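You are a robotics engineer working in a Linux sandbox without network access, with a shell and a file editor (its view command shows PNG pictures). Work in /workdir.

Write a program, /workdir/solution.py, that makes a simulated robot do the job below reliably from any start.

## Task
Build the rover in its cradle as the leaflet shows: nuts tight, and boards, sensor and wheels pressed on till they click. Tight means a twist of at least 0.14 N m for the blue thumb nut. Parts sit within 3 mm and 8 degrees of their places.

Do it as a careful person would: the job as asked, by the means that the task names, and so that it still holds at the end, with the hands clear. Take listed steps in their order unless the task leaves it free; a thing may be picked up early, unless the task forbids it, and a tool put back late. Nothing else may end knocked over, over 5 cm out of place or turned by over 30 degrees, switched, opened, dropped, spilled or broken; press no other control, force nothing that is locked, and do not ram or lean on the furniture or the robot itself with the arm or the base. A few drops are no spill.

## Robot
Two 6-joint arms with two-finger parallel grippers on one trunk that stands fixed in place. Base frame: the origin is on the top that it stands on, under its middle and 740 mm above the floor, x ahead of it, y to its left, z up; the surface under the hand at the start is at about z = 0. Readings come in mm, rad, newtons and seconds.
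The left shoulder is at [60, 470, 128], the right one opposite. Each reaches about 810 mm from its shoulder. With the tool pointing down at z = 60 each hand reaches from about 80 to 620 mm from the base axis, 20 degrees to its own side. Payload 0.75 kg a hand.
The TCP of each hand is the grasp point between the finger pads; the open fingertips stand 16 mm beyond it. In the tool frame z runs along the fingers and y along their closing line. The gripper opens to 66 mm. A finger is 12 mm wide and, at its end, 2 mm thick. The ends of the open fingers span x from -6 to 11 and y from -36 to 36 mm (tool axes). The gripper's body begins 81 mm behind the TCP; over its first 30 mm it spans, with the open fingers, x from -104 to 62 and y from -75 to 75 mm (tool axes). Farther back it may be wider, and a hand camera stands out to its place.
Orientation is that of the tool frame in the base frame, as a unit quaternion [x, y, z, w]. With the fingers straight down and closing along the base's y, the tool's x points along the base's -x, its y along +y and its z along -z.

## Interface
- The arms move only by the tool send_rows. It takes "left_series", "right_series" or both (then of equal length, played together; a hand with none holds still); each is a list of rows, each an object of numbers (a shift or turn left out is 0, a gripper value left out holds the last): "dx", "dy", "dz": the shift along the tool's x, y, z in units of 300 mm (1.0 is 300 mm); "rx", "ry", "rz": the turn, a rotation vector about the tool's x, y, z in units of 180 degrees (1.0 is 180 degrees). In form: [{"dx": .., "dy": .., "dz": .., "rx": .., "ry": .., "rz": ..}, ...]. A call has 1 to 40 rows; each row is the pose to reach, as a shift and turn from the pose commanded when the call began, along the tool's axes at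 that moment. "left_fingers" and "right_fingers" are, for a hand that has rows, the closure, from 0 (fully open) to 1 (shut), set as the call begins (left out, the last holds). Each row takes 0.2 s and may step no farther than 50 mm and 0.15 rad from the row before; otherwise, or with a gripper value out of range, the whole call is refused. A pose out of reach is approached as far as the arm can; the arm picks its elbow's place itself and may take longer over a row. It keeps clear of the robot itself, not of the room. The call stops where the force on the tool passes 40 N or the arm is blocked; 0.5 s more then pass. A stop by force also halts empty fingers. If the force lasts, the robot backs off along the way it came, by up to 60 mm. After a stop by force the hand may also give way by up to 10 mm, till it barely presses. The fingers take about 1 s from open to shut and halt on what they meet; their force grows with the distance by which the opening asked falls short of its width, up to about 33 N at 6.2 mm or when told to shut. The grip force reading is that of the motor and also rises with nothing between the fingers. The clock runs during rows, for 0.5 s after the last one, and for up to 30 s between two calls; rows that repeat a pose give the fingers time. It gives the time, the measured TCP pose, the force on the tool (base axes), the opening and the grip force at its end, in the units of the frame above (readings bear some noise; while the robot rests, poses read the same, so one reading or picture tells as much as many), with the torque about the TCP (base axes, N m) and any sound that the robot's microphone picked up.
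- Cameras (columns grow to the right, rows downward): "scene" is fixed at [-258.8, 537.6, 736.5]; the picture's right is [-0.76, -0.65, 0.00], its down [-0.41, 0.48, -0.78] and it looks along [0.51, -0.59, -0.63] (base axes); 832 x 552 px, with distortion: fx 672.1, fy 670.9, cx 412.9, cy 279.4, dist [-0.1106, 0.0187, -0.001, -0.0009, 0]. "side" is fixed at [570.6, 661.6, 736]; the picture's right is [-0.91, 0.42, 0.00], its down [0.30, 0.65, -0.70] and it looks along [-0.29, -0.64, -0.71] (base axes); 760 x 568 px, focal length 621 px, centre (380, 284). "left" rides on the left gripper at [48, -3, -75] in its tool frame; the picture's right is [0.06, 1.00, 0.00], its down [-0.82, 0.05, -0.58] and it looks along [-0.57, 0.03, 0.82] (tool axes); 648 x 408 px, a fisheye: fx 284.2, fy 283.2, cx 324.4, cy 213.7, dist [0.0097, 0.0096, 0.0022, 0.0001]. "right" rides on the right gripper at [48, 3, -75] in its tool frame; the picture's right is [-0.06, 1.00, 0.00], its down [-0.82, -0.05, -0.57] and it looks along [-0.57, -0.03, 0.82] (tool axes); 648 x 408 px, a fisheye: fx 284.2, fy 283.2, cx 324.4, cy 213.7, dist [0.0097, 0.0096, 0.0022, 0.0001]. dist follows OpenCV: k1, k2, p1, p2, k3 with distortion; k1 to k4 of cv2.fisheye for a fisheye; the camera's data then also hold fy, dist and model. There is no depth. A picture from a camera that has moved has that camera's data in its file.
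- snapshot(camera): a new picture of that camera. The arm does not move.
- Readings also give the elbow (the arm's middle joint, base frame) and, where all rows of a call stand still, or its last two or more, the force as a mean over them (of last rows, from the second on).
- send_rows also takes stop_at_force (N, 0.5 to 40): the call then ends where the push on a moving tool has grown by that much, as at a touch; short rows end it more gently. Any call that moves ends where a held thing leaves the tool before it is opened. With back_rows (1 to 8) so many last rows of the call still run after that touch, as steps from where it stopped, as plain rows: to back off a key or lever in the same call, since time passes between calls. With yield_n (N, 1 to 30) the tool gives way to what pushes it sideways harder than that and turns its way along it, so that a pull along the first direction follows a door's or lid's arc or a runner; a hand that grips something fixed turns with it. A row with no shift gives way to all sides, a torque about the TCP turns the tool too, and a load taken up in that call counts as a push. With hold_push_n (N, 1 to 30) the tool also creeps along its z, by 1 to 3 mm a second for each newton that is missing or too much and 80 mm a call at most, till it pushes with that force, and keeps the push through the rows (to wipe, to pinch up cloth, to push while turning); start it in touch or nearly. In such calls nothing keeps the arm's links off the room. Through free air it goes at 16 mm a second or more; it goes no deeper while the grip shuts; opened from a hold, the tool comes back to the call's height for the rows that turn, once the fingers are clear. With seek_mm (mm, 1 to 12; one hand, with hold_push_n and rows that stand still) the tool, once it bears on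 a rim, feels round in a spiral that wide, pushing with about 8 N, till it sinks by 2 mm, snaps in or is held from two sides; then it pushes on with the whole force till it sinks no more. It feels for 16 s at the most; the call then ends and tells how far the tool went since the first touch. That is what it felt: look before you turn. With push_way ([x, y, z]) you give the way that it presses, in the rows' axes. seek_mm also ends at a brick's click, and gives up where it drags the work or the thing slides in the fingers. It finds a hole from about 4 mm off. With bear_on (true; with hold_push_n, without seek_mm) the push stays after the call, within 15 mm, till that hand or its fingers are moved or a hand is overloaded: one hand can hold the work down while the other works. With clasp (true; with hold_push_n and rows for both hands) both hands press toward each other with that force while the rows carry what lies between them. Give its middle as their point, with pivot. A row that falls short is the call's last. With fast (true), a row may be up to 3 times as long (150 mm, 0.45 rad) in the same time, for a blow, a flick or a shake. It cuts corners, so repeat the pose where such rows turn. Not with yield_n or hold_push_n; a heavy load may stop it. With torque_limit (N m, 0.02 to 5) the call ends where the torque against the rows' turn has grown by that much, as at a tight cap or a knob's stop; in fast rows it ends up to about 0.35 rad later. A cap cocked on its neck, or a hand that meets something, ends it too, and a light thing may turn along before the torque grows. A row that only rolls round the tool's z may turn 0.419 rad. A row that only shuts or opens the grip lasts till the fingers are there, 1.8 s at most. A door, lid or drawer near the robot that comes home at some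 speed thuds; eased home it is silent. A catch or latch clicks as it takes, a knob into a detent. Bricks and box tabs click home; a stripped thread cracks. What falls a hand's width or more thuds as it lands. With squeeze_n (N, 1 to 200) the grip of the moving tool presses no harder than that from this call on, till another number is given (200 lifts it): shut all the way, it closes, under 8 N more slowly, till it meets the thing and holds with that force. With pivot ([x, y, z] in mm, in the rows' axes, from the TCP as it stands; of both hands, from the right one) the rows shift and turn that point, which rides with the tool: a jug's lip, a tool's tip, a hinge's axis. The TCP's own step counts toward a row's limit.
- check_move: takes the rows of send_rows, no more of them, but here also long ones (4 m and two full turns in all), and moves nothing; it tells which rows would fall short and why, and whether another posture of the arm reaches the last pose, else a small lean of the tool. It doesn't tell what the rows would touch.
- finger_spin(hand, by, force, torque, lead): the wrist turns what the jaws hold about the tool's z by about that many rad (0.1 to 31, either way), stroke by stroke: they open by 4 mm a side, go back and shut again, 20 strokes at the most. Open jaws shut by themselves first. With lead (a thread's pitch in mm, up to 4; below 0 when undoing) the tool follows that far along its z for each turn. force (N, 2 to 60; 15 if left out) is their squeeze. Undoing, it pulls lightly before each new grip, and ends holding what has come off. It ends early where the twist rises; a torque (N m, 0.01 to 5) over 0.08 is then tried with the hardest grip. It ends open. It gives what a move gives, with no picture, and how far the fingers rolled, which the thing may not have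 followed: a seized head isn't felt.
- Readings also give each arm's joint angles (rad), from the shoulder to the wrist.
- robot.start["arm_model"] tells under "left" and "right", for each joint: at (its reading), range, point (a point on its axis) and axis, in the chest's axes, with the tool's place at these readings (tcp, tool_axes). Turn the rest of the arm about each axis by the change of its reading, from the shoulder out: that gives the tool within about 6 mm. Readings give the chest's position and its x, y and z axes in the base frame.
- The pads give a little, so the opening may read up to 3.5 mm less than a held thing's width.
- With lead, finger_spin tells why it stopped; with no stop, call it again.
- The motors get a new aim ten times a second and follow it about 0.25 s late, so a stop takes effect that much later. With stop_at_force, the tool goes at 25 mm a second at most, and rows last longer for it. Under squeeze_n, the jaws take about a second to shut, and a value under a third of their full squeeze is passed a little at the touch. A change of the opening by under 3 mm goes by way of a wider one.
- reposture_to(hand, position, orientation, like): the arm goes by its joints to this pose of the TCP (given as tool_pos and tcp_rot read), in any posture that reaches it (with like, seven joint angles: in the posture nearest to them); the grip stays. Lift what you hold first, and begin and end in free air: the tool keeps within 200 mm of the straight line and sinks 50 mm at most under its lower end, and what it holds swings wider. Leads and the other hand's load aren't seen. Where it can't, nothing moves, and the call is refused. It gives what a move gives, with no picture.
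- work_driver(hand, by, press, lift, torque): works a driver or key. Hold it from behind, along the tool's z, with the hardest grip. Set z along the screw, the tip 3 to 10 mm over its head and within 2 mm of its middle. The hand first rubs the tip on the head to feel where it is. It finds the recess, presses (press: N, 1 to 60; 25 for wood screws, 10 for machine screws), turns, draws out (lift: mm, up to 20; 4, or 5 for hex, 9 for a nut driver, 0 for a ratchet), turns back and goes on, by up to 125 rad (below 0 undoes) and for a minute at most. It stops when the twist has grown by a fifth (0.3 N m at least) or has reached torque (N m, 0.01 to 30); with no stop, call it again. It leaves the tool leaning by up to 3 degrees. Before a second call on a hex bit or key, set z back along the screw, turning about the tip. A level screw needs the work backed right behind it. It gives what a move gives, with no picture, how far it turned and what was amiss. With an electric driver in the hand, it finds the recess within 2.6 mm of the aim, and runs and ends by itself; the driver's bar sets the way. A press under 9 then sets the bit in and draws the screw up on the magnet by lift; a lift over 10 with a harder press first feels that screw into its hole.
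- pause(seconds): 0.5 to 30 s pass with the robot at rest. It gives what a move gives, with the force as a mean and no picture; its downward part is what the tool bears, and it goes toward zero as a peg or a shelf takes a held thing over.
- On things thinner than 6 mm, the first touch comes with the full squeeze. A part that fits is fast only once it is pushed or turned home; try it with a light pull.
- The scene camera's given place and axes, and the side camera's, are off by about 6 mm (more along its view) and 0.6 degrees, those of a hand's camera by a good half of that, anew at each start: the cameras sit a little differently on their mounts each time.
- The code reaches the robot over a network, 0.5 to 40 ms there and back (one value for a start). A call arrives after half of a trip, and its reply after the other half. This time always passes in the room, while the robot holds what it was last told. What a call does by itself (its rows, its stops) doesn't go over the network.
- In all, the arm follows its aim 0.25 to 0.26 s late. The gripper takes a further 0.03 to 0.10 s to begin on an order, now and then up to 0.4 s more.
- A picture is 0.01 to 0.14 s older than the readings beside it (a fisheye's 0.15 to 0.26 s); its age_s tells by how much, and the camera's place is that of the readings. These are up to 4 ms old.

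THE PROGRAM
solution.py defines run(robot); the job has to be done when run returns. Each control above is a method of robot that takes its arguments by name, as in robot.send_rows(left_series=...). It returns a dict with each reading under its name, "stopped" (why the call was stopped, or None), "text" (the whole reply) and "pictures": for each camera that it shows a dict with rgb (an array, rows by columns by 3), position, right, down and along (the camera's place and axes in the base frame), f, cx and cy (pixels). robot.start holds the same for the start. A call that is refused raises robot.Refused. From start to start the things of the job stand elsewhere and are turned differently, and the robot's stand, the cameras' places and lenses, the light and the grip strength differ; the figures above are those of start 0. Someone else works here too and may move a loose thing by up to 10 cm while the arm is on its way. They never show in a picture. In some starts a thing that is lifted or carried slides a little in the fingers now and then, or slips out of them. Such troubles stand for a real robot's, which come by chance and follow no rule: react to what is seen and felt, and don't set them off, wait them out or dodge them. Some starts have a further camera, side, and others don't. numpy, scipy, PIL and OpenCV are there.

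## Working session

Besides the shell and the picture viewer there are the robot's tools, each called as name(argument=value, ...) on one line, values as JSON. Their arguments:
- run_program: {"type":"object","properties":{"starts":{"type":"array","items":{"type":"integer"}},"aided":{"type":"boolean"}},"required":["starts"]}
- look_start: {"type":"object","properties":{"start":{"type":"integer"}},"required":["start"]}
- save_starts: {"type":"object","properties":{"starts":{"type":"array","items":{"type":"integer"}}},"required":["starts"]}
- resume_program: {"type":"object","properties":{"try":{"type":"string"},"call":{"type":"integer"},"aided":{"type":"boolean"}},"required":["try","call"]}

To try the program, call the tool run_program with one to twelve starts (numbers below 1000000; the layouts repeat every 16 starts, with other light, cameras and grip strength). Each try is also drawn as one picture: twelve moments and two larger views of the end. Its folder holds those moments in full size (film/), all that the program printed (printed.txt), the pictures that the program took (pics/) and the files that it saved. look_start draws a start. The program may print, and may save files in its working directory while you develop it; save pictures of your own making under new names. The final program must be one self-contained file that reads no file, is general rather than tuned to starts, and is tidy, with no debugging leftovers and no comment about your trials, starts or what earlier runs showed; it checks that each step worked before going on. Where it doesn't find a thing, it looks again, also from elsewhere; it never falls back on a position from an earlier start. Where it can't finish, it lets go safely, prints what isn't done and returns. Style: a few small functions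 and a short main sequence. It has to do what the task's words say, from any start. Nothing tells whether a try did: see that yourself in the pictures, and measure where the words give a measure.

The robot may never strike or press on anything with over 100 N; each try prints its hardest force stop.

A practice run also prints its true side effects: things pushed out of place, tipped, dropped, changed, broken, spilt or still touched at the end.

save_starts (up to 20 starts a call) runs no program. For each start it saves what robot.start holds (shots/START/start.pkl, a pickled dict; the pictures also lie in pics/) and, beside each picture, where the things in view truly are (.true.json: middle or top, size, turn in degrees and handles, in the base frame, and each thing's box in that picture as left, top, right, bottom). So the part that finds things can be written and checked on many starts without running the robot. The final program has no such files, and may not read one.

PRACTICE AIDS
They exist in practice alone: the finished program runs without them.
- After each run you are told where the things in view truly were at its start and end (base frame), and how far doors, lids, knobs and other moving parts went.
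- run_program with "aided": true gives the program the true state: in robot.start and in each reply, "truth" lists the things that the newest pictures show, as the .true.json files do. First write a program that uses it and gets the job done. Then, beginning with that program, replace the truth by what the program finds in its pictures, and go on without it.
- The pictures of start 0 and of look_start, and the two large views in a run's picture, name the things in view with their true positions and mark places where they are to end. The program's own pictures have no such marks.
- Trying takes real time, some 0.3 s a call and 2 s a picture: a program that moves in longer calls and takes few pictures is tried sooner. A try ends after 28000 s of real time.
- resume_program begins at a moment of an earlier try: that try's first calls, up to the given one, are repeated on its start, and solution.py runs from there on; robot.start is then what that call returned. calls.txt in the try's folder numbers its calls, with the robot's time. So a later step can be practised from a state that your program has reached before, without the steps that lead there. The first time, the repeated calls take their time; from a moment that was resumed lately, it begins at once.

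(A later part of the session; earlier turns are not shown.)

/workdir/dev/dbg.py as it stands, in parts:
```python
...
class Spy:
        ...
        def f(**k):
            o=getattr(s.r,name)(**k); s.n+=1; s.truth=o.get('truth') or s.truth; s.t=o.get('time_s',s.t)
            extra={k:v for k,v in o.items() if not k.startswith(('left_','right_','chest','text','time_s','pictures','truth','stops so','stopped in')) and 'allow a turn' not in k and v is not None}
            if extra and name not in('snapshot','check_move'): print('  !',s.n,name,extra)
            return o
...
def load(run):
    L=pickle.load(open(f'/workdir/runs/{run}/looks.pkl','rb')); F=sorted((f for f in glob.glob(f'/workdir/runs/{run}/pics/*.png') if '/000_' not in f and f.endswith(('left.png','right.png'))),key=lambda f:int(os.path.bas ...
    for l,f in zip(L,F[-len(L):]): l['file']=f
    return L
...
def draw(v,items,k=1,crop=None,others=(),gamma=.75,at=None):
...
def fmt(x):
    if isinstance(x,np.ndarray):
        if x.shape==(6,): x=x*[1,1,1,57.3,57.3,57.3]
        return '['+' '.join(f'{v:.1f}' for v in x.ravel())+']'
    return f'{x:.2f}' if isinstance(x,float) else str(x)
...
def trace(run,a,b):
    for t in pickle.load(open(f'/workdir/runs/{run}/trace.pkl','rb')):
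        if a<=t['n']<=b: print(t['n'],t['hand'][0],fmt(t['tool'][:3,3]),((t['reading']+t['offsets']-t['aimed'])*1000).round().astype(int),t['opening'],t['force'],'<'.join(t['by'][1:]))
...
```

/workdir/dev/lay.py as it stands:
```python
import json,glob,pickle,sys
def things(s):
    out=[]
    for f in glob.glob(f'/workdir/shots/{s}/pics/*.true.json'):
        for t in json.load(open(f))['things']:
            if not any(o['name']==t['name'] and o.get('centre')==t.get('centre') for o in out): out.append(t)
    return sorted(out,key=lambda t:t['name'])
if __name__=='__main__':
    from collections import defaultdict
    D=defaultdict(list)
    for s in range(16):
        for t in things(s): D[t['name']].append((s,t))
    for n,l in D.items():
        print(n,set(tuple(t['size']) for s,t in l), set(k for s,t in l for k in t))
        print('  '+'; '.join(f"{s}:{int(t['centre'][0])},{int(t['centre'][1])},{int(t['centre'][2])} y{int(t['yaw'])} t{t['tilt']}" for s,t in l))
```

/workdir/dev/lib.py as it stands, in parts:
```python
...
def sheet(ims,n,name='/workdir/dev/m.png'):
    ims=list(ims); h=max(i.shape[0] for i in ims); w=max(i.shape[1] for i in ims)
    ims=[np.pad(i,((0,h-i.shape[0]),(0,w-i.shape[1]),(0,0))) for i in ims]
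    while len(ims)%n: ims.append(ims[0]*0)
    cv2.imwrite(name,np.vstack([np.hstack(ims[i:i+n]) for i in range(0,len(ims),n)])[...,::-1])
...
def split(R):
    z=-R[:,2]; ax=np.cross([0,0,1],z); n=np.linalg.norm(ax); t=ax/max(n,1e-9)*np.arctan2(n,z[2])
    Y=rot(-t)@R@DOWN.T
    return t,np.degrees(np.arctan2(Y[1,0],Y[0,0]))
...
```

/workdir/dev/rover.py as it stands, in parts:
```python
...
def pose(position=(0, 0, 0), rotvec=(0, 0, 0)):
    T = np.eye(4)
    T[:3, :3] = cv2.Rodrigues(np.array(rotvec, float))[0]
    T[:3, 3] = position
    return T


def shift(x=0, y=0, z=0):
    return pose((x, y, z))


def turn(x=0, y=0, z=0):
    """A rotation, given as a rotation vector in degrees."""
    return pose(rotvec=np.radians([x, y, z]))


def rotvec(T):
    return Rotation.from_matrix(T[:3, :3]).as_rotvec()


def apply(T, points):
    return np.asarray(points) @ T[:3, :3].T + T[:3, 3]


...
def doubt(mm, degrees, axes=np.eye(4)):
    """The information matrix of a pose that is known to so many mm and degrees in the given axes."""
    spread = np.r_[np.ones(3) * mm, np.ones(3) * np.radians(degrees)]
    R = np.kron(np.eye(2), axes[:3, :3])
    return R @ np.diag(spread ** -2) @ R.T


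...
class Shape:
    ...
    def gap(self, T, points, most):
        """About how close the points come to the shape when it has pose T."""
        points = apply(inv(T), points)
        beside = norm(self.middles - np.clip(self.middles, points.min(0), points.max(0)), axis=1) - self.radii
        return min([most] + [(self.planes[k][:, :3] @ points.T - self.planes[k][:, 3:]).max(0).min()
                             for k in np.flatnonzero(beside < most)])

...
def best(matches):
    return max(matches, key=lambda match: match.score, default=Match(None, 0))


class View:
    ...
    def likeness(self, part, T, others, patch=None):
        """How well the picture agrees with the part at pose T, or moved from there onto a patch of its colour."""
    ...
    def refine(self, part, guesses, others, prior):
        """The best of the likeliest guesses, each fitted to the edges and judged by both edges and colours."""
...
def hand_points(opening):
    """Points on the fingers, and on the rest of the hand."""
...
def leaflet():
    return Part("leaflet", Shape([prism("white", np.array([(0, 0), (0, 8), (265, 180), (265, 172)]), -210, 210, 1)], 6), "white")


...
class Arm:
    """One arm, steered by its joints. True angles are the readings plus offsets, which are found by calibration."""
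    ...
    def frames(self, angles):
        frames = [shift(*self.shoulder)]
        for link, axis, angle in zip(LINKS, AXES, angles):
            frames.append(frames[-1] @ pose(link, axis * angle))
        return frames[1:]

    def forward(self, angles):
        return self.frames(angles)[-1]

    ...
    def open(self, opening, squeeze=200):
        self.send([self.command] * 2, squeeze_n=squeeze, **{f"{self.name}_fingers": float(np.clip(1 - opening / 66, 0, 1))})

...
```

run_program(starts=[14,3,10,5], aided=true)

```text
start 14: the program ran to its end; ended at 516 s after 239 calls; force stops 0; side effects: none; picture: runs/075_start14/film.png
truly, at the start (base frame, mm): gear motor middle [282.0, 181.0, 11.0], turned 169.0 degrees; spacer sleeve middle [474.0, 92.0, 11.0], turned -45.0 degrees; gear motor middle [265.0, -167.0, 11.0], turned -26.0 degrees; spacer sleeve middle [454.0, -148.0, 11.0], turned 49.0 degrees; battery pack middle [390.0, 132.0, 9.0], turned -101.0 degrees; rover deck middle [285.0, 306.0, 7.0], turned 18.0 degrees; rover wheel middle [390.0, 185.0, 27.0], turned 0.0 degrees; blue thumb nut middle [322.0, -257.0, 7.0], turned 114.0 degrees; rover wheel middle [390.0, -205.0, 27.0], turned 0.0 degrees; blue thumb nut middle [157.0, -28.0, 7.0], turned 164.0 degrees; rover controller board middle [296.0, -379.0, 5.0], turned 141.0 degrees; motor shield middle [149.0, -301.0, 10.0], turned -23.0 degrees; distance sensor middle [477.0, -95.0, 14.0], turned 46.0 degrees; rover chassis middle [339.0, -10.0, 45.0], turned -90.0 degrees; rover leaflet middle [647.0, -15.0, 133.0], turned -95.0 degrees
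truly, at the end (base frame, mm): gear motor middle [282.0, 181.0, 11.0], turned 169.0 degrees; spacer sleeve middle [474.0, 92.0, 11.0], turned -45.0 degrees; gear motor middle [265.0, -167.0, 11.0], turned -26.0 degrees; spacer sleeve middle [291.0, -11.0, 45.0], turned -163.0 degrees; battery pack middle [390.0, 132.0, 9.0], turned -101.0 degrees; rover deck middle [285.0, 306.0, 7.0], turned 18.0 degrees; rover wheel middle [390.0, 185.0, 27.0], turned 0.0 degrees; blue thumb nut middle [322.0, -257.0, 7.0], turned 114.0 degrees; rover wheel middle [390.0, -205.0, 27.0], turned 0.0 degrees; blue thumb nut middle [157.0, -28.0, 7.0], turned 164.0 degrees; rover controller board middle [296.0, -379.0, 5.0], turned 141.0 degrees; motor shield middle [149.0, -301.0, 10.0], turned -23.0 degrees; distance sensor middle [266.0, -10.0, 48.0], turned -90.0 degrees; rover chassis middle [338.0, -10.0, 45.0], turned -90.0 degrees; rover leaflet middle [647.0, -15.0, 133.0], turned -95.0 degrees

start 3: the program ran to its end; ended at 1100 s after 403 calls; force stops 3, the hardest at 46 N; side effects: none; picture: runs/075_start3/film.png
truly, at the start (base frame, mm): gear motor middle [236.0, 207.0, 11.0], turned -150.0 degrees; spacer sleeve middle [113.0, -226.0, 11.0], turned -28.0 degrees; gear motor middle [86.0, -98.0, 11.0], turned 31.0 degrees; spacer sleeve middle [302.0, -129.0, 11.0], turned -116.0 degrees; battery pack middle [397.0, 116.0, 9.0], turned -107.0 degrees; rover deck middle [400.0, 319.0, 19.0], turned -81.0 degrees; rover wheel middle [340.0, 185.0, 27.0], turned 0.0 degrees; blue thumb nut middle [26.0, -352.0, 7.0], turned 151.0 degrees; rover wheel middle [340.0, -205.0, 27.0], turned 0.0 degrees; blue thumb nut middle [184.0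, -248.0, 7.0], turned -61.0 degrees; rover controller board middle [180.0, -145.0, 5.0], turned -158.0 degrees; motor shield middle [280.0, -371.0, 10.0], turned -132.0 degrees; distance sensor middle [379.0, -301.0, 14.0], turned 35.0 degrees; rover chassis middle [289.0, -10.0, 45.0], turned -90.0 degrees; rover leaflet middle [602.0, 6.0, 133.0], turned -91.0 degrees
truly, at the end (base frame, mm): gear motor middle [236.0, 207.0, 11.0], turned -150.0 degrees; spacer sleeve middle [113.0, -226.0, 11.0], turned -28.0 degrees; gear motor middle [86.0, -98.0, 11.0], turned 31.0 degrees; spacer sleeve middle [125.0, 260.0, 6.0], turned 90.0 degrees; battery pack middle [397.0, 116.0, 9.0], turned -107.0 degrees; rover deck middle [400.0, 319.0, 19.0], turned -81.0 degrees; rover wheel middle [340.0, 185.0, 27.0], turned 0.0 degrees; blue thumb nut middle [26.0, -352.0, 7.0], turned 151.0 degrees; rover wheel middle [340.0, -205.0, 27.0], turned 0.0 degrees; blue thumb nut middle [184.0, -248.0, 7.0], turned -61.0 degrees; rover controller board middle [180.0, -145.0, 5.0], turned -158.0 degrees; motor shield middle [280.0, -371.0, 10.0], turned -132.0 degrees; distance sensor middle [216.0, -11.0, 48.0], turned -90.0 degrees; rover chassis middle [288.0, -10.0, 45.0], turned -90.0 degrees; rover leaflet middle [602.0, 6.0, 133.0], turned -91.0 degrees

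start 10: the program ran to its end; ended at 1180 s after 593 calls; force stops 0; side effects: none; picture: runs/075_start10/film.png
truly, at the start (base frame, mm): gear motor middle [154.0, 191.0, 11.0], turned -172.0 degrees; spacer sleeve middle [324.0, -43.0, 11.0], turned 175.0 degrees; gear motor middle [29.0, -201.0, 11.0], turned -10.0 degrees; spacer sleeve middle [39.0, 239.0, 11.0], turned 104.0 degrees; battery pack middle [-12.0, 108.0, 9.0], turned 17.0 degrees; rover deck middle [271.0, 341.0, 15.0], turned -27.0 degrees; rover wheel middle [240.0, 185.0, 27.0], turned 0.0 degrees; blue thumb nut middle [328.0, 140.0, 7.0], turned -57.0 degrees; rover wheel middle [240.0, -205.0, 27.0], turned 0.0 degrees; blue thumb nut middle [201.0, 136.0, 7.0], turned 162.0 degrees; rover controller board middle [15.0, -321.0, 5.0], turned -23.0 degrees; motor shield middle [145.0, -290.0, 10.0], turned -81.0 degrees; distance sensor middle [312.0, -332.0, 14.0], turned -127.0 degrees; rover chassis middle [189.0, -10.0, 45.0], turned -90.0 degrees; rover leaflet middle [478.0, 35.0, 133.0], turned -86.0 degrees
truly, at the end (base frame, mm): gear motor middle [154.0, 191.0, 11.0], turned -172.0 degrees; spacer sleeve middle [142.0, -10.0, 45.0], turned -72.0 degrees; gear motor middle [29.0, -201.0, 11.0], turned -10.0 degrees; spacer sleeve middle [39.0, 239.0, 11.0], turned 104.0 degrees; battery pack middle [-12.0, 108.0, 9.0], turned 17.0 degrees; rover deck middle [271.0, 341.0, 15.0], turned -27.0 degrees; rover wheel middle [240.0, 185.0, 27.0], turned 0.0 degrees; blue thumb nut middle [328.0, 140.0, 7.0], turned -57.0 degrees; rover wheel middle [240.0, -205.0, 27.0], turned 0.0 degrees; blue thumb nut middle [201.0, 136.0, 7.0], turned 162.0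 degrees; rover controller board middle [15.0, -321.0, 5.0], turned -23.0 degrees; motor shield middle [145.0, -290.0, 10.0], turned -81.0 degrees; distance sensor middle [116.0, -11.0, 48.0], turned -90.0 degrees; rover chassis middle [188.0, -10.0, 45.0], turned -90.0 degrees; rover leaflet middle [509.0, 48.0, 133.0], turned -79.0 degrees

start 5: the program ran to its end; ended at 937 s after 331 calls; force stops 0; side effects: none; picture: runs/075_start5/film.png
truly, at the start (base frame, mm): gear motor middle [170.0, 76.0, 11.0], turned 165.0 degrees; spacer sleeve middle [94.0, -123.0, 11.0], turned 23.0 degrees; gear motor middle [245.0, -281.0, 11.0], turned -32.0 degrees; spacer sleeve middle [310.0, 114.0, 11.0], turned -32.0 degrees; battery pack middle [454.0, 54.0, 9.0], turned -179.0 degrees; rover deck middle [403.0, 287.0, 16.0], turned 66.0 degrees; rover wheel middle [390.0, 135.0, 27.0], turned 0.0 degrees; blue thumb nut middle [482.0, -210.0, 7.0], turned -50.0 degrees; rover wheel middle [390.0, -255.0, 27.0], turned 0.0 degrees; blue thumb nut middle [438.0, -149.0, 7.0], turned -79.0 degrees; rover controller board middle [243.0, -433.0, 5.0], turned 45.0 degrees; motor shield middle [275.0, -192.0, 10.0], turned -87.0 degrees; distance sensor middle [379.0, -405.0, 14.0], turned 28.0 degrees; rover chassis middle [339.0, -60.0, 45.0], turned -90.0 degrees; rover leaflet middle [657.0, 73.0, 133.0], turned -90.0 degrees
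truly, at the end (base frame, mm): gear motor middle [170.0, 76.0, 11.0], turned 165.0 degrees; spacer sleeve middle [94.0, -123.0, 11.0], turned 23.0 degrees; gear motor middle [245.0, -281.0, 11.0], turned -32.0 degrees; spacer sleeve middle [227.0, 191.0, 6.0], turned 0.0 degrees; battery pack middle [454.0, 54.0, 9.0], turned -179.0 degrees; rover deck middle [403.0, 287.0, 16.0], turned 66.0 degrees; rover wheel middle [390.0, 135.0, 27.0], turned 0.0 degrees; blue thumb nut middle [482.0, -210.0, 7.0], turned -50.0 degrees; rover wheel middle [390.0, -255.0, 27.0], turned 0.0 degrees; blue thumb nut middle [438.0, -149.0, 7.0], turned -79.0 degrees; rover controller board middle [243.0, -433.0, 5.0], turned 45.0 degrees; motor shield middle [275.0, -192.0, 10.0], turned -87.0 degrees; distance sensor middle [266.0, -60.0, 48.0], turned -90.0 degrees; rover chassis middle [338.0, -60.0, 45.0], turned -90.0 degrees; rover leaflet middle [657.0, 73.0, 133.0], turned -90.0 degrees
```

```bash
cd /workdir; for s in 14 3 10 5; do echo == $s; grep -v -e truth -e ' pick ' -e ' miss ' -e dipped -e pressed -e SETBACK -e 'SAVE t' -e shaken runs/075_start$s/log.txt | cut -c1-170 | head -70; done
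```

```text
== 14
inject failed it is not where it was
83/31 front sleeve right 6.37 8.58 0 [453.5 -152.0 -0.4] [0.0 -0.0 0.0]
The front sleeve: it is not where it was.
92/34 around 0.25 [453.5 -152.0 -0.4] [479.7 -194.3 5.0] [484.2 -200.3 0.5 -0.1 0.1 -0.8]
95/34 front sleeve right 6.46 8.58 0 [484.2 -200.3 0.5] [0.0 -0.0 0.0]
103/37 closed [1.0 0.6 -0.0 0.2 -0.1 0.2] 11.80 25.90
129/48 placed [-0.2 -0.4 0.1 -0.0 0.1 0.1] 0.96 0.94
129/48 SAVE done t=293
146/50 closed [-0.2 -0.4 0.1 0.0 -0.1 -0.1] 44.30 25.60
162/52 closed [0.1 0.6 -0.3 0.8 0.6 -0.7] 44.30 25.60
174/54 around 0.91 [99.1 -97.3 7.3] [98.0 -98.1 6.0] [98.0 -98.1 6.0 33.4 -88.2 36.9]
174/54 TOPPLED sensor [98.0 -98.1 6.0] [-0.7 -0.7 -0.0]
180/54 sensor right 7.11 6.22 1 [98.0 -98.1 6.0] [0.0 90.0 0.0]
186/56 closed [0.2 1.1 1.1 -0.2 -1.5 -0.2] 44.30 25.50
196/56 sensor right 29.23 18.38 2 [182.8 -179.0 8.0] [0.0 40.0 0.0]
204/59 closed [-0.4 -0.4 -0.2 0.2 0.3 -0.0] 44.30 25.80
213/59 sensor right 5.40 6.22 0 [180.9 -178.5 -1.8] [0.0 -0.0 180.0]
219/61 closed [-0.0 -0.2 0.4 0.3 0.0 0.1] 44.30 25.20
  ! 237 send_rows {'heard': 'snap'}
239/68 SAVE done t=516
real 613 cpu 167
== 3
82/33 closed [1.5 -0.3 1.0 0.4 -0.0 0.0] 11.50 32.90
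93/35 around 0.72 [139.7 -297.7 5.8] [120.4 -281.9 3.5] [120.4 -281.9 3.5 107.8 -46.4 93.0]
93/35 TOPPLED front sleeve [120.4 -281.9 3.5] [0.7 -0.7 -0.1]
The front sleeve: no arm can bring it to its place.
106/37 around 0.75 [120.4 -281.9 3.5] [121.3 -282.5 5.1] [121.3 -282.5 5.1 104.8 -51.9 100.7]
110/37 front sleeve right 16.66 11.46 1 [121.3 -282.5 5.1] [-0.0 -90.0 -0.0]
116/39 closed [1.8 1.7 0.6 0.8 0.0 0.5] 11.80 33.20
125/39 front sleeve left 55.94 20.36 2 [99.6 59.6 5.4] [0.0 40.0 0.0]
The front sleeve: it is not where it was.
135/42 around 0.81 [99.6 59.6 5.4] [116.8 75.2 3.4] [116.8 75.2 3.4 34.6 -92.5 38.2]
The front sleeve: no arm can bring it to its place.
152/44 around 0.84 [116.8 75.2 3.4] [117.3 73.6 1.1] [117.3 73.6 1.1 32.1 -90.9 38.9]
159/44 front sleeve left 12.13 9.85 1 [117.3 73.6 1.1] [0.0 90.0 0.0]
168/46 closed [-3.3 2.0 0.8 1.2 -0.4 -0.5] 11.50 33.70
  ! 171 send_rows {'stopped': 'stopped in row 13 (left hand): the force on the tool passed its limit at 46 N (the readings are from after the stop); the commanded pose is
The front sleeve: the left arm was stopped.
183/48 around 0.81 [115.6 76.2 3.5] [114.5 74.3 2.0] [114.5 74.3 2.0 31.3 -90.3 39.2]
189/48 front sleeve left 12.44 10.07 1 [114.5 74.3 2.0] [0.0 90.0 0.0]
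197/51 closed [1.0 -0.1 0.4 -0.0 -0.2 0.3] 11.50 33.20
  ! 200 send_rows {'stopped': 'stopped in row 14 (left hand): the force on the tool passed its limit at 41 N (the readings are from after the stop); the commanded pose is
The front sleeve: the left arm was stopped.
212/53 around 0.81 [114.2 75.1 4.9] [114.6 73.0 1.6] [114.6 73.0 1.6 42.1 -84.6 28.2]
218/53 front sleeve left 12.87 10.26 1 [114.6 73.0 1.6] [0.0 90.0 0.0]
228/57 closed [0.3 -1.6 1.1 -0.2 -0.1 0.3] 11.80 32.60
  ! 231 send_rows {'stopped': 'stopped in row 14 (left hand): the force on the tool passed its limit at 43 N (the readings are from after the stop); the commanded pose is
The front sleeve: the left arm was stopped.
243/59 around 0.81 [114.3 73.7 5.7] [114.8 72.5 1.8] [114.8 72.5 1.8 30.8 -91.2 40.9]
249/59 front sleeve left 12.77 10.24 1 [114.8 72.5 1.8] [0.0 90.0 0.0]
255/61 closed [0.2 -1.6 0.6 -0.1 -0.3 -0.2] 11.80 33.20
265/61 front sleeve left 45.98 20.36 2 [140.9 257.9 5.4] [0.0 40.0 0.0]
The front sleeve: it is not where it was.
276/65 around 0.51 [144.0 260.2 4.9] [114.2 258.7 -3.3] False
306/79 around 0.75 [140.5 256.4 6.3] [141.7 258.6 -2.4] [141.7 258.6 -2.4 2.4 -79.9 -3.8]
313/79 front sleeve left 52.47 14.73 0 [141.7 258.6 -2.4] [0.0 30.0 0.0]
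The front sleeve: it is not where it was.
324/83 around 0.77 [144.9 258.1 -0.6] [141.5 258.5 -2.7] [141.5 258.5 -2.7 -9.0 -76.8 10.0]
331/83 front sleeve left 78.24 14.73 0 [141.5 258.5 -2.7] [0.0 30.0 0.0]
The front sleeve: it is not where it was.
342/87 around 0.70 [143.7 257.9 -1.3] [141.2 258.3 -1.6] [141.2 258.3 -1.6 -5.5 -75.8 5.6]
349/87 front sleeve left 62.32 14.73 0 [141.2 258.3 -1.6] [0.0 30.0 0.0]
The front sleeve: it is not where it was.
Gave up the front sleeve could not be mounted
368/91 closed [1.5 -0.1 -0.7 0.2 -0.2 0.4] 44.00 32.70
379/93 around 0.55 [99.3 -298.6 9.0] [96.5 -297.6 6.1] [96.5 -297.6 6.1 -96.7 39.2 104.2]
379/93 TOPPLED sensor [96.5 -297.6 6.1] [-0.7 0.7 0.1]
382/93 sensor right 37.80 19.89 0 [96.5 -297.6 6.1] [-46.6 0.0 173.9]
390/96 closed [-1.6 0.6 1.2 0.3 0.1 -0.0] 44.00 32.80
  ! 401 send_rows {'heard': 'snap'}
403/99 SAVE done t=1100
real 1123 cpu 357
== 10
87/36 closed [2.6 1.1 1.9 0.4 -0.2 -0.2] 11.70 32.50
98/38 around 0.79 [341.7 -98.9 7.2] [341.7 -97.9 4.2] [341.7 -97.9 4.2 103.2 -39.5 97.6]
98/38 TOPPLED front sleeve [341.7 -97.9 4.2] [0.7 -0.7 -0.0]
104/38 front sleeve right 9.12 9.10 1 [341.7 -97.9 4.2] [-0.0 -90.0 -0.0]
114/42 closed [1.2 2.2 0.7 0.3 -0.3 -0.0] 11.60 33.00
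123/42 front sleeve right 35.70 20.61 2 [341.1 -98.0 6.6] [0.0 40.0 0.0]
134/45 closed [5.2 0.2 1.6 0.8 0.2 -1.1] 11.90 33.40
143/45 front sleeve right 5.50 8.12 0 [303.0 -260.4 -0.8] [0.0 -0.0 0.0]
149/47 closed [1.8 0.3 -0.5 0.4 -0.9 -0.3] 11.60 32.40
177/59 placed [0.3 0.1 -0.1 -0.3 0.3 0.1] 0.90 0.96
177/59 SAVE done t=420
192/63 closed [0.1 0.4 -0.1 0.1 -0.1 0.1] 44.00 32.60
203/65 around 0.98 [342.4 -178.8 9.0] [341.4 -180.6 4.9] [341.4 -180.6 4.9 63.8 -63.5 71.3]
203/65 TOPPLED sensor [341.4 -180.6 4.9] [-0.0 -1.0 0.1]
208/65 sensor right 7.28 6.08 1 [341.4 -180.6 4.9] [0.0 90.0 0.0]
220/70 closed [-0.2 0.3 -0.2 -0.6 0.8 1.1] 44.20 32.40
231/70 sensor right 27.23 18.56 0 [381.7 -259.1 4.8] [61.6 -0.0 169.2]
237/72 closed [1.6 0.1 0.2 -0.6 -0.2 0.4] 44.00 33.00
The sensor: it does not go in.
332/109 around 0.96 [384.3 -257.3 6.2] [383.2 -282.7 4.6] [383.2 -282.7 4.6 -63.2 -66.1 -76.3]
337/109 sensor right 30.77 18.34 0 [383.2 -282.7 4.6] [61.6 -0.0 169.2]
345/112 closed [0.2 0.3 0.2 0.4 -0.8 0.3] 45.10 32.90
The sensor: it does not go in.
443/151 around 0.97 [383.6 -283.1 5.4] [384.0 -282.4 2.0] [384.0 -282.4 2.0 -57.0 -59.6 -79.8]
446/151 sensor right 14.87 18.33 0 [384.0 -282.4 2.0] [61.6 -0.0 169.2]
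454/154 closed [0.1 0.3 -1.0 0.8 -0.3 0.3] 45.20 33.30
The sensor: it does not go in.
549/192 around 0.93 [384.8 -284.3 2.9] [384.4 -256.4 5.2] [384.4 -256.4 5.2 67.4 -67.1 71.1]
553/192 sensor right 22.51 18.41 2 [384.4 -256.4 5.2] [0.0 40.0 0.0]
563/196 closed [0.2 0.2 -0.2 -0.2 -0.2 -0.1] 44.00 32.90
572/196 sensor right 5.60 5.81 0 [382.3 -260.0 -1.7] [0.0 -0.0 0.0]
580/199 closed [0.2 -0.4 0.1 0.1 -0.1 -0.1] 44.00 32.60
  ! 591 send_rows {'heard': 'snap'}
593/203 SAVE done t=1180
real 1311 cpu 152
== 5
82/33 closed [-0.8 -0.8 -0.8 -0.1 0.1 0.4] 11.60 23.70
93/35 around 0.99 [221.5 139.2 7.5] [221.6 140.9 2.1] [221.6 140.9 2.1 -70.4 -71.0 -68.7]
93/35 TOPPLED front sleeve [221.6 140.9 2.1] [-0.0 1.0 -0.0]
99/35 front sleeve left 8.20 8.16 1 [221.6 140.9 2.1] [0.0 90.0 0.0]
107/38 closed [-1.0 -0.5 -0.3 0.4 0.1 -0.2] 11.90 24.30
116/38 front sleeve left 34.29 20.54 2 [221.2 179.1 5.2] [0.0 40.0 0.0]
The front sleeve: it is not where it was.
127/42 around 0.98 [220.9 176.3 5.1] [221.8 180.0 2.9] [221.8 180.0 2.9 -68.9 -74.2 -71.4]
131/42 front sleeve left 69.12 20.54 2 [221.8 180.0 2.9] [0.0 40.0 0.0]
The front sleeve: it is not where it was.
140/45 around 0.98 [221.8 180.0 2.9] [222.0 180.3 2.2] [222.0 180.3 2.2 -67.7 -76.0 -73.6]
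144/45 front sleeve left 77.90 20.54 2 [222.0 180.3 2.2] [0.0 40.0 0.0]
The front sleeve: it is not where it was.
153/48 around 0.98 [222.0 180.3 2.2] [222.4 180.4 1.6] [222.4 180.4 1.6 -76.7 -61.7 -59.2]
156/48 front sleeve left 96.69 20.54 2 [222.4 180.4 1.6] [0.0 40.0 0.0]
The front sleeve: it is not where it was.
165/51 around 0.98 [222.4 180.4 1.6] [222.1 180.0 3.0] [222.1 180.0 3.0 -71.2 -72.4 -68.7]
168/51 front sleeve left 125.62 20.54 2 [222.1 180.0 3.0] [0.0 40.0 0.0]
The front sleeve: it is not where it was.
177/54 around 0.96 [222.1 180.0 3.0] [222.3 180.7 1.9] [222.3 180.7 1.9 -68.8 -74.0 -71.4]
181/54 front sleeve left 152.79 20.54 2 [222.3 180.7 1.9] [0.0 40.0 0.0]
The front sleeve: it is not where it was.
190/57 around 0.98 [222.3 180.7 1.9] [222.1 180.5 2.1] [222.1 180.5 2.1 -74.7 -64.9 -62.5]
194/57 front sleeve left 152.89 20.54 2 [222.1 180.5 2.1] [0.0 40.0 0.0]
The front sleeve: it is not where it was.
203/60 around 0.98 [222.1 180.5 2.1] [222.2 180.6 1.6] [222.2 180.6 1.6 -69.5 -72.8 -70.4]
206/60 front sleeve left 186.26 20.54 2 [222.2 180.6 1.6] [0.0 40.0 0.0]
The front sleeve: it is not where it was.
215/63 around 0.97 [222.2 180.6 1.6] [222.0 180.0 1.9] [222.0 180.0 1.9 -70.3 -73.4 -69.9]
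218/63 front sleeve left 217.23 20.54 2 [222.0 180.0 1.9] [0.0 40.0 0.0]
The front sleeve: it is not where it was.
227/66 around 0.97 [222.0 180.0 1.9] [222.3 180.2 1.9] [222.3 180.2 1.9 -70.4 -72.5 -69.4]
230/66 front sleeve left 245.59 20.54 2 [222.3 180.2 1.9] [0.0 40.0 0.0]
The front sleeve: it is not where it was.
Gave up the front sleeve could not be mounted
249/70 closed [-0.4 -0.1 -1.1 -0.1 -0.1 0.3] 44.40 23.70
261/72 around 0.57 [139.3 -57.8 9.9] [137.1 -59.4 7.8] [137.1 -59.4 7.8 106.0 43.2 -96.5]
261/72 TOPPLED sensor [137.1 -59.4 7.8] [-0.7 -0.7 -0.1]
267/72 sensor right 8.91 8.78 1 [137.1 -59.4 7.8] [-0.0 -90.0 -0.0]
275/75 closed [1.2 0.1 -0.6 0.4 -0.5 -0.1] 44.40 23.50
284/75 sensor right 39.22 18.37 2 [140.0 -58.2 9.4] [-61.6 0.0 169.2]
293/78 closed [0.4 -0.0 0.5 0.7 -0.8 -1.3] 44.40 23.80
302/78 sensor right 5.51 5.88 0 [181.7 -96.6 0.9] [0.0 -0.0 0.0]
314/83 closed [-0.4 0.1 0.4 0.4 -0.0 -0.1] 44.40 24.00
  ! 329 send_rows {'heard': 'snap'}
331/89 SAVE done t=937
real 985 cpu 345
```

```bash
cd /workdir/dev; python3 - <<'E'
from dbg import *
trace('075_start3',168,173); trace('075_start3',198,201); trace('075_start3',229,232)
for t in pickle.load(open('/workdir/runs/075_start3/trace.pkl','rb')):
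    if t['n'] in (169,170,171,199,200,231):
        a=Arm(None,1); print(t['n'],t['reading']+t['offsets'],t['aimed'],[f[:3,3].round() for f in a.frames(t['reading']+t['offsets'])[2:]], a.forward(t['aimed'])[:3].round(2).tolist())
E
grep -n "leaflet" ../runs/075_start10/log.txt | grep -o "^[0-9]*\|leaflet', [-0-9]*, [-0-9]*" | paste - -; sed -n '/^231\/70/,/^332/p' ../runs/075_start10/log.txt | grep -v truth | cut -c1-140 | head -30
```

```text
168 l [103.8 71.9 16.3] [ -8 -15  -1  -8  12   4] 11.5 [-1.7, 4.9, 11.2] open<grasp<pick
169 l [102.4 72.9 89.4] [-1  1 -1 -5  3  6] 11.5 [-0.3, 0.3, -3.7] move<pick<fetch
170 l [151.2 266.0 30.3] [-2 -5 -4  3 -1 -6] 11.5 [0.7, -2.1, 2.0] move<travel<set_down
171 l [151.0 265.8 17.6] [  2 -32 -13   0  34   2] 11.5 [-0.8, 1.5, 0.9] move<set_down<fetch
172 l [150.8 265.6 17.6] [-1  0  0  0  0  0] 11.5 [-0.2, 0.6, -1.5] settle<let_go<persist
173 l [151.1 266.3 62.4] [-2 -2  0  5  2 -1] 11.5 [0.8, -0.7, -2.4] move<let_go<persist
198 l [100.4 73.1 95.3] [ 3 -2  4 -7  0  6] 11.5 [-0.2, 2.4, -3.3] move<pick<fetch
199 l [150.6 266.0 30.5] [ 4 -8 -1  2 -2 -3] 11.5 [-0.4, -0.2, 2.0] move<travel<set_down
200 l [150.0 265.6 17.6] [  2 -35  -8   4  28  -8] 11.5 [-0.3, 0.7, 0.3] move<set_down<fetch
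201 l [150.3 265.5 17.6] [ 0  0 -1  2  1 -2] 11.5 [1.1, -0.9, -1.3] settle<let_go<persist
229 l [99.2 71.7 95.5] [ 0  1  0 -5  4  6] 11.8 [-0.5, 2.3, -3.6] move<pick<fetch
230 l [151.8 265.6 31.1] [ 3 -8 -3 -1 -3  3] 11.8 [-0.1, -1.2, 2.7] move<travel<set_down
231 l [150.6 266.6 17.5] [  1 -35 -10   2  34  -6] 11.5 [-0.1, 0.4, 0.9] move<set_down<fetch
232 l [150.8 266.8 17.4] [ 0  0  0  3  0 -1] 11.5 [-0.5, -0.4, 1.2] settle<let_go<persist
169 [-1.52  0.21  1.78  0.12  1.13 -2.33] [-1.52  0.2   1.78  0.12  1.13 -2.34] [array([ 66., 351., 410.]), array([ 81.,  77., 288.]), array([ 81.,  77., 288.]), array([102.,  73.,  89.])] [[-0.71, -0.69, 0.11, 103.59], [-0.7, 0.72, -0.02, 72.71], [-0.07, -0.1, -0.99, 89.74]]
170 [-1.05 -0.14  2.46 -0.14  0.89  1.39] [-1.05 -0.13  2.47 -0.14  0.9   1.4 ] [array([ 69., 455., 433.]), array([177., 264., 228.]), array([177., 264., 228.]), array([151., 266.,  30.])] [[0.7, 0.7, -0.13, 150.07], [0.71, -0.71, 0.02, 268.08], [-0.08, -0.11, -0.99, 28.35]]
171 [-1.05 -0.1   2.48 -0.15  0.84  1.42] [-1.05 -0.07  2.49 -0.15  0.8   1.42] [array([ 74., 445., 432.]), array([177., 265., 216.]), array([177., 265., 216.]), array([151., 266.,  18.])] [[0.7, 0.7, -0.13, 150.07], [0.71, -0.71, 0.02, 268.08], [-0.08, -0.11, -0.99, 7.45]]
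199 [-1.08 -0.13  2.45 -0.11  0.91  1.35] [-1.08 -0.12  2.45 -0.11  0.91  1.35] [array([ 69., 453., 433.]), array([173., 259., 229.]), array([173., 259., 229.]), array([151., 266.,  31.])] [[0.71, 0.69, -0.12, 148.81], [0.7, -0.71, 0.04, 266.76], [-0.06, -0.11, -0.99, 28.7]]
200 [-1.08 -0.1   2.47 -0.11  0.85  1.36] [-1.08 -0.06  2.48 -0.12  0.82  1.37] [array([ 74., 443., 432.]), array([172., 260., 216.]), array([172., 260., 216.]), array([150., 266.,  18.])] [[0.71, 0.69, -0.12, 148.81], [0.7, -0.71, 0.04, 266.76], [-0.06, -0.11, -0.99, 7.89]]
231 [-1.07 -0.09  2.47 -0.12  0.86  1.37] [-1.07 -0.06  2.48 -0.12  0.82  1.37] [array([ 75., 442., 432.]), array([175., 259., 216.]), array([175., 259., 216.]), array([151., 267.,  17.])] [[0.71, 0.7, -0.12, 149.97], [0.7, -0.71, 0.05, 267.72], [-0.06, -0.12, -0.99, 7.38]]
106	leaflet', 509, 48
174	leaflet', 509, 48
239	leaflet', 509, 48
231/70 sensor right 27.23 18.56 0 [381.7 -259.1 4.8] [61.6 -0.0 169.2]
235/72 pick [-0.5 0.9 0.6 0.4 -0.9 -0.4] [-0.2 0.4 0.4 0.1 0.2 -0.1]
237/72 closed [1.6 0.1 0.2 -0.6 -0.2 0.4] 44.00 33.00
238/72 SAVE t=537
241/73 miss [1.8 1.8 23.2 0.8 -2.5 0.3] 0.63 0.85 [0.5 -0.0 -0.7 -0.0 1.8 0.0]
243/74 miss [2.6 0.3 9.9 0.0 0.1 0.2] 0.69 0.78 [0.3 0.0 -0.6 0.0 1.5 0.1]
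245/75 miss [0.8 0.5 6.7 0.1 -0.2 -0.3] 0.68 0.71 [0.3 -0.0 -0.7 0.0 1.4 0.0]
247/76 miss [0.4 -0.4 7.1 -0.0 -0.7 0.2] 0.66 0.75 [0.5 -0.0 -0.7 0.0 2.1 0.0]
249/77 miss [0.6 0.3 6.7 0.0 0.1 -0.1] 0.67 0.74 [0.5 -0.0 -0.7 0.0 2.1 0.1]
250/77 dipped
251/78 miss [0.6 0.9 4.5 -0.0 0.1 -0.1] 0.63 0.73 [0.4 -0.0 -0.6 0.0 2.1 0.1]
253/78 shaken
254/79 miss [-0.9 0.9 4.6 -0.2 1.1 0.3] 0.65 0.79 [0.2 -0.0 -0.6 0.0 1.2 0.0]
256/80 miss [0.7 0.8 7.8 0.0 -1.0 0.1] 0.68 0.81 [0.5 -0.0 -0.7 0.1 2.1 0.0]
257/80 dipped
258/81 miss [-0.3 0.5 4.5 -0.2 0.4 0.1] 0.62 0.80 [0.1 -0.0 -0.6 -0.0 0.9 0.0]
260/81 shaken
261/82 miss [-0.6 0.6 4.4 -0.1 0.6 0.3] 0.60 0.83 [0.1 -0.0 -0.6 0.0 0.7 0.0]
263/83 miss [0.5 0.0 6.6 -0.2 -0.2 0.2] 0.64 0.78 [0.2 -0.0 -0.7 -0.1 0.8 0.1]
264/83 dipped
265/84 miss [-0.3 -0.1 4.7 -0.3 0.4 0.0] 0.59 0.84 [0.1 -0.0 -0.6 0.0 0.6 0.0]
267/84 shaken
268/85 miss [-1.0 0.5 4.4 -0.0 0.9 0.5] 0.59 0.84 [0.0 -0.0 -0.5 0.1 0.0 0.1]
270/86 miss [0.3 0.4 8.8 0.1 -1.3 0.2] 0.69 0.87 [0.5 -0.0 -0.8 0.0 1.4 0.1]
271/86 dipped
272/87 miss [-0.5 0.4 4.2 -0.2 -1.2 -0.0] 0.61 0.84 [0.5 -0.0 -0.7 0.1 1.6 0.1]
274/87 shaken
275/88 miss [-0.6 0.6 4.0 -0.2 -1.2 0.4] 0.63 0.84 [0.5 -0.0 -0.7 0.1 1.6 0.1]
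277/89 miss [0.2 0.5 7.9 -0.0 0.5 0.0] 0.70 0.86 [0.4 -0.0 -0.7 0.0 1.3 0.1]
278/89 dipped
```

View /workdir/runs/075_start3/film.png

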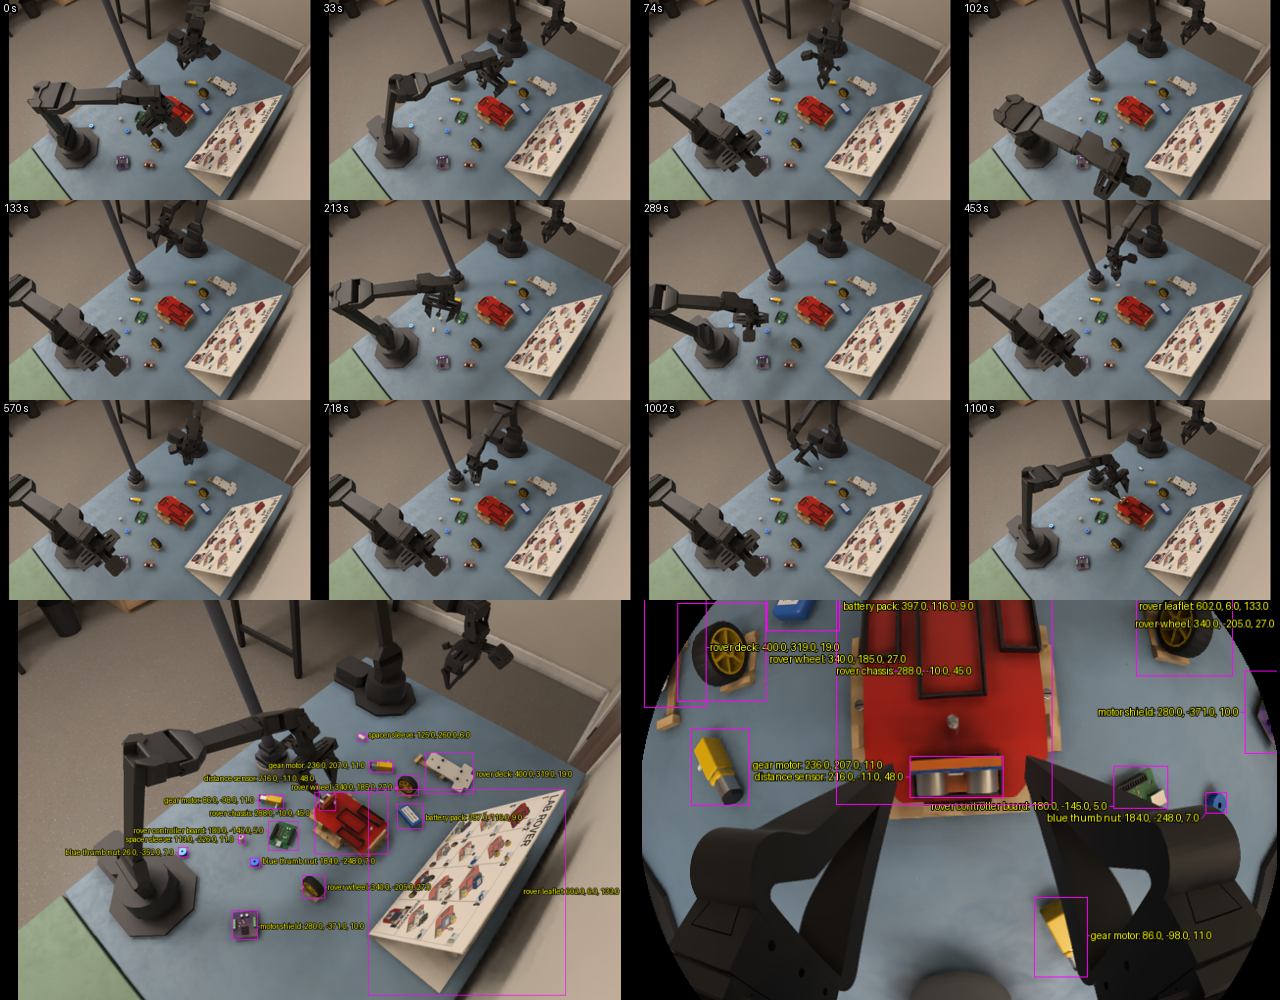

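```bash
cd /workdir/dev; python3 - <<'E'
from dbg import *
L=load('075_start10'); last=None
for i,l in enumerate(L):
    t=[(*map(int,t['centre']),t['yaw']) for t in (l['truth'] or []) if 'leaflet' in t['name']]
    if t and t!=last: print(i,l['call'],l['hand'],t,'prev seen',seen if last else None); last=t
    if t: seen=(i,l['call'])
b=pickle.load(open('/workdir/runs/075_start10/state177.pkl','rb')); print(b.leaflet.pose[:3,3],rotvec(b.leaflet.pose)*57.3)
P=np.vstack(hand_points(66))
for t in pickle.load(open('/workdir/runs/075_start10/trace.pkl','rb')):
    g=b.leaflet.shape.gap(b.leaflet.pose,apply(t['tool'],P),60)
    if g<45 and t['n']<340: print(t['n'],t['hand'],fmt(t['tool'][:3,3]),fmt(t['tool'][:3,2]),fmt(t['tool'][:3,0]),round(g),t['by'][1:])
E
```

```text
0 3 right [(478, 35, 133, -86.0)] prev seen None
36 85 right [(480, 36, 133, -86.0)] prev seen (35, 83)
37 96 right [(499, 44, 133, -82.0)] prev seen (36, 85)
43 125 right [(507, 47, 133, -80.0)] prev seen (42, 112)
44 127 right [(509, 48, 133, -79.0)] prev seen (43, 125)
[ 630.27 -299.79   -0.03] [ 0.   -0.   -1.25]
```

```bash
cd /workdir/dev; cat > t18.py <<'E'
from dbg import *
import re
rover.log=lambda *a:None
def first(run):
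    f=sorted(glob.glob(f'/workdir/runs/{run}/state*.pkl'),key=lambda f:int(re.findall(r'state(\d+)',f)[0]))
    return pickle.load(open(f[0],'rb')) if f else None
def truth(run):
    L=pickle.load(open(f'/workdir/runs/{run}/looks.pkl','rb'))
    return next(((*t['centre'][:2],t['yaw']+90) for l in L for t in (l['truth'] or []) if 'leaflet' in t['name']),None)
def err(T,t): return np.r_[apply(T,(90,0,0))[:2]-t[:2],rotvec(T)[2]*57.3-t[2]]
if __name__=='__main__':
  for d in sorted(glob.glob('/workdir/runs/0[67][125]_start*')):
    run=d.split('/')[-1]; b=first(run)
    if b is None: continue
    t=truth(run)
    if t: print(run,int(run.split('start')[1])%16,fmt(np.array(t)),fmt(err(b.leaflet.pose,t)) if b.leaflet.pose is not None else None)
E
python3 t18.py
```

```text
061_start68 4 [615.0 -139.0 -1.0] [-7.8 3.3 0.1]
061_start69 5 [657.0 73.0 0.0] [-6.1 13.3 0.1]
061_start70 6 [533.0 53.0 3.0] [-3.7 14.4 0.5]
061_start71 7 [585.0 -54.0 -3.0] [2.9 -11.3 0.6]
061_start72 8 [619.0 -109.0 -3.0] [-6.2 -14.5 0.3]
061_start74 10 [478.0 35.0 4.0] [240.0 -336.1 -4.6]
061_start75 11 [495.0 -11.0 -1.0] [-6.1 4.7 0.3]
061_start76 12 [656.0 27.0 1.0] [-1.8 9.5 0.2]
061_start77 13 [627.0 -71.0 -5.0] [-0.2 -15.2 -0.9]
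061_start78 14 [647.0 -15.0 -5.0] [-3.4 -10.4 -1.1]
061_start79 15 [615.0 34.0 -1.0] [-2.2 12.8 0.4]
061_start80 0 [649.0 -95.0 0.0] [-4.7 -11.8 0.0]
071_start100 4 [615.0 -140.0 -1.0] [-9.2 4.0 -0.0]
071_start101 5 [657.0 73.0 0.0] [-7.4 13.0 0.0]
071_start106 10 [478.0 35.0 4.0] [241.6 -337.1 -5.2]
071_start107 11 [495.0 -11.0 -1.0] [-6.1 4.7 0.4]
071_start108 12 [656.0 27.0 1.0] [-1.4 10.9 0.3]
071_start93 13 [627.0 -71.0 -5.0] [-0.9 -16.2 -0.8]
071_start94 14 [647.0 -15.0 -5.0] [-2.8 -11.1 -1.2]
071_start95 15 [615.0 34.0 -1.0] [-1.8 14.0 0.5]
071_start96 0 [649.0 -95.0 0.0] [-4.1 -11.7 -0.0]
071_start97 1 [656.0 113.0 0.0] [1.7 5.3 -1.1]
071_start98 2 [606.0 45.0 1.0] [-6.7 19.8 -0.2]
071_start99 3 [602.0 6.0 -1.0] [-1.2 8.9 0.5]
072_start102 6 [533.0 53.0 3.0] [-4.1 15.6 0.5]
072_start103 7 [585.0 -54.0 -3.0] [2.9 -14.2 0.5]
072_start104 8 [619.0 -109.0 -3.0] [-5.6 -12.7 0.3]
072_start105 9 [641.0 -13.0 0.0] [2.4 16.6 0.4]
072_start108 12 [656.0 27.0 1.0] [-1.0 10.2 0.3]
072_start109 13 [627.0 -71.0 -5.0] [-1.3 -15.6 -0.9]
072_start110 14 [647.0 -15.0 -5.0] [-3.1 -10.4 -1.1]
072_start111 15 [615.0 34.0 -1.0] [-2.0 12.9 0.4]
072_start112 0 [649.0 -95.0 0.0] [-4.8 -13.3 -0.1]
072_start114 2 [606.0 46.0 1.0] [-6.8 18.2 -0.1]
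072_start122 10 [478.0 35.0 4.0] [241.2 -337.3 -5.3]
072_start123 11 [495.0 -11.0 -1.0] [219.4 310.8 0.8]
075_start10 10 [478.0 35.0 4.0] [242.2 -336.7 -5.2]
075_start14 14 [647.0 -15.0 -5.0] [-2.0 -10.9 -1.1]
075_start3 3 [602.0 6.0 -1.0] [-0.8 8.7 0.5]
075_start5 5 [657.0 73.0 0.0] [-7.0 14.7 0.1]
```

```bash
cd /workdir/dev; python3 - <<'E'
from t18 import *
for run in ('075_start10','072_start123','072_start111'):
    b=first(run); t=truth(run); T=shift(*t[:2])@turn(z=t[2])@shift(-90); print(run,T[:2,3])
    places = [shift(x, y) for x in range(300, 700, 20) for y in range(-300, 301, 30)]
    ims=[]
    for i,v in enumerate(b.overview):
        if i%6<3: continue
        t0=time.time(); g=[v.likeness(b.leaflet,P,()) for P in places]; m=v.refine(b.leaflet,g,(),doubt((20, 20, 1), (.2, .2, 5))); bg=best(g)
        print(i,'true like',round(v.likeness(b.leaflet,T,()).score,2),'fit',round(v.fit(b.leaflet.shape,T,doubt((20, 20, 1), (.2, .2, 5)),(),24).score,2),'best guess',bg.pose[:2,3],round(bg.score,2),'ref',m.pose is not None and m.pose[:2,3],round(m.score,2),round(time.time()-t0,1))
        ims.append(draw(v,[(b.leaflet.shape,T)]))
    if run=='075_start10': sheet([cv2.resize(i,None,fx=.66,fy=.66) for i in ims],3)
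E
```

```text
075_start10 [388.22  28.72]
3 true like 0.37 fit 0.85 best guess [ 640. -300.] 0.71 ref [ 641.46 -274.78] 0.69 0.8
4 true like 0.45 fit 0.77 best guess [380.  30.] 0.46 ref [ 630.27 -299.79] 0.54 0.5
5 true like 0.4 fit 1.0 best guess [ 400. -150.] 0.39 ref False 0 0.4
9 true like 0.36 fit 0.82 best guess [640. 300.] 0.6 ref [651.84 263.24] 0.37 0.5
10 true like 0.5 fit 0.58 best guess [380.  30.] 0.52 ref [391.36  27.91] 0.42 0.5
11 true like 0.48 fit 1.0 best guess [380. 180.] 0.51 ref [389.67 149.51] 0.54 0.5
072_start123 [405.01  -9.43]
3 true like 0.34 fit 0.84 best guess [ 620. -300.] 0.69 ref [ 635.09 -248.74] 0.62 0.5
4 true like 0.45 fit 0.77 best guess [400.   0.] 0.48 ref [398.99 -11.52] 0.43 0.6
5 true like 0.4 fit 1.0 best guess [ 400. -150.] 0.44 ref [ 400.55 -150.01] 0.44 0.5
9 true like 0.24 fit 0.87 best guess [620. 270.] 0.69 ref [634.28 246.77] 0.58 0.5
10 true like 0.48 fit 0.76 best guess [400.   0.] 0.5 ref [624.42 300.04] 0.5 0.6
11 true like 0.44 fit 1.0 best guess [400. 180.] 0.49 ref [406.11 149.9 ] 0.49 0.5
072_start111 [525.01  35.57]
3 true like 0.02 fit 0 best guess [ 680. -240.] 0.42 ref [ 728.12 -257.93] 0.63 0.5
4 true like 0.47 fit 0.94 best guess [520.  30.] 0.5 ref [523.01  47.93] 0.49 0.6
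5 true like 0.37 fit 1.0 best guess [ 520. -120.] 0.42 ref [ 526.48 -119.99] 0.41 0.5
9 true like 0.13 fit 1.0 best guess [680. 300.] 0.3 ref False 0 0.5
10 true like 0.49 fit 0.87 best guess [520.  30.] 0.49 ref [523.05  28.45] 0.47 0.6
11 true like 0.39 fit 1.0 best guess [520. 180.] 0.44 ref [532.69 179.77] 0.44 0.5
```

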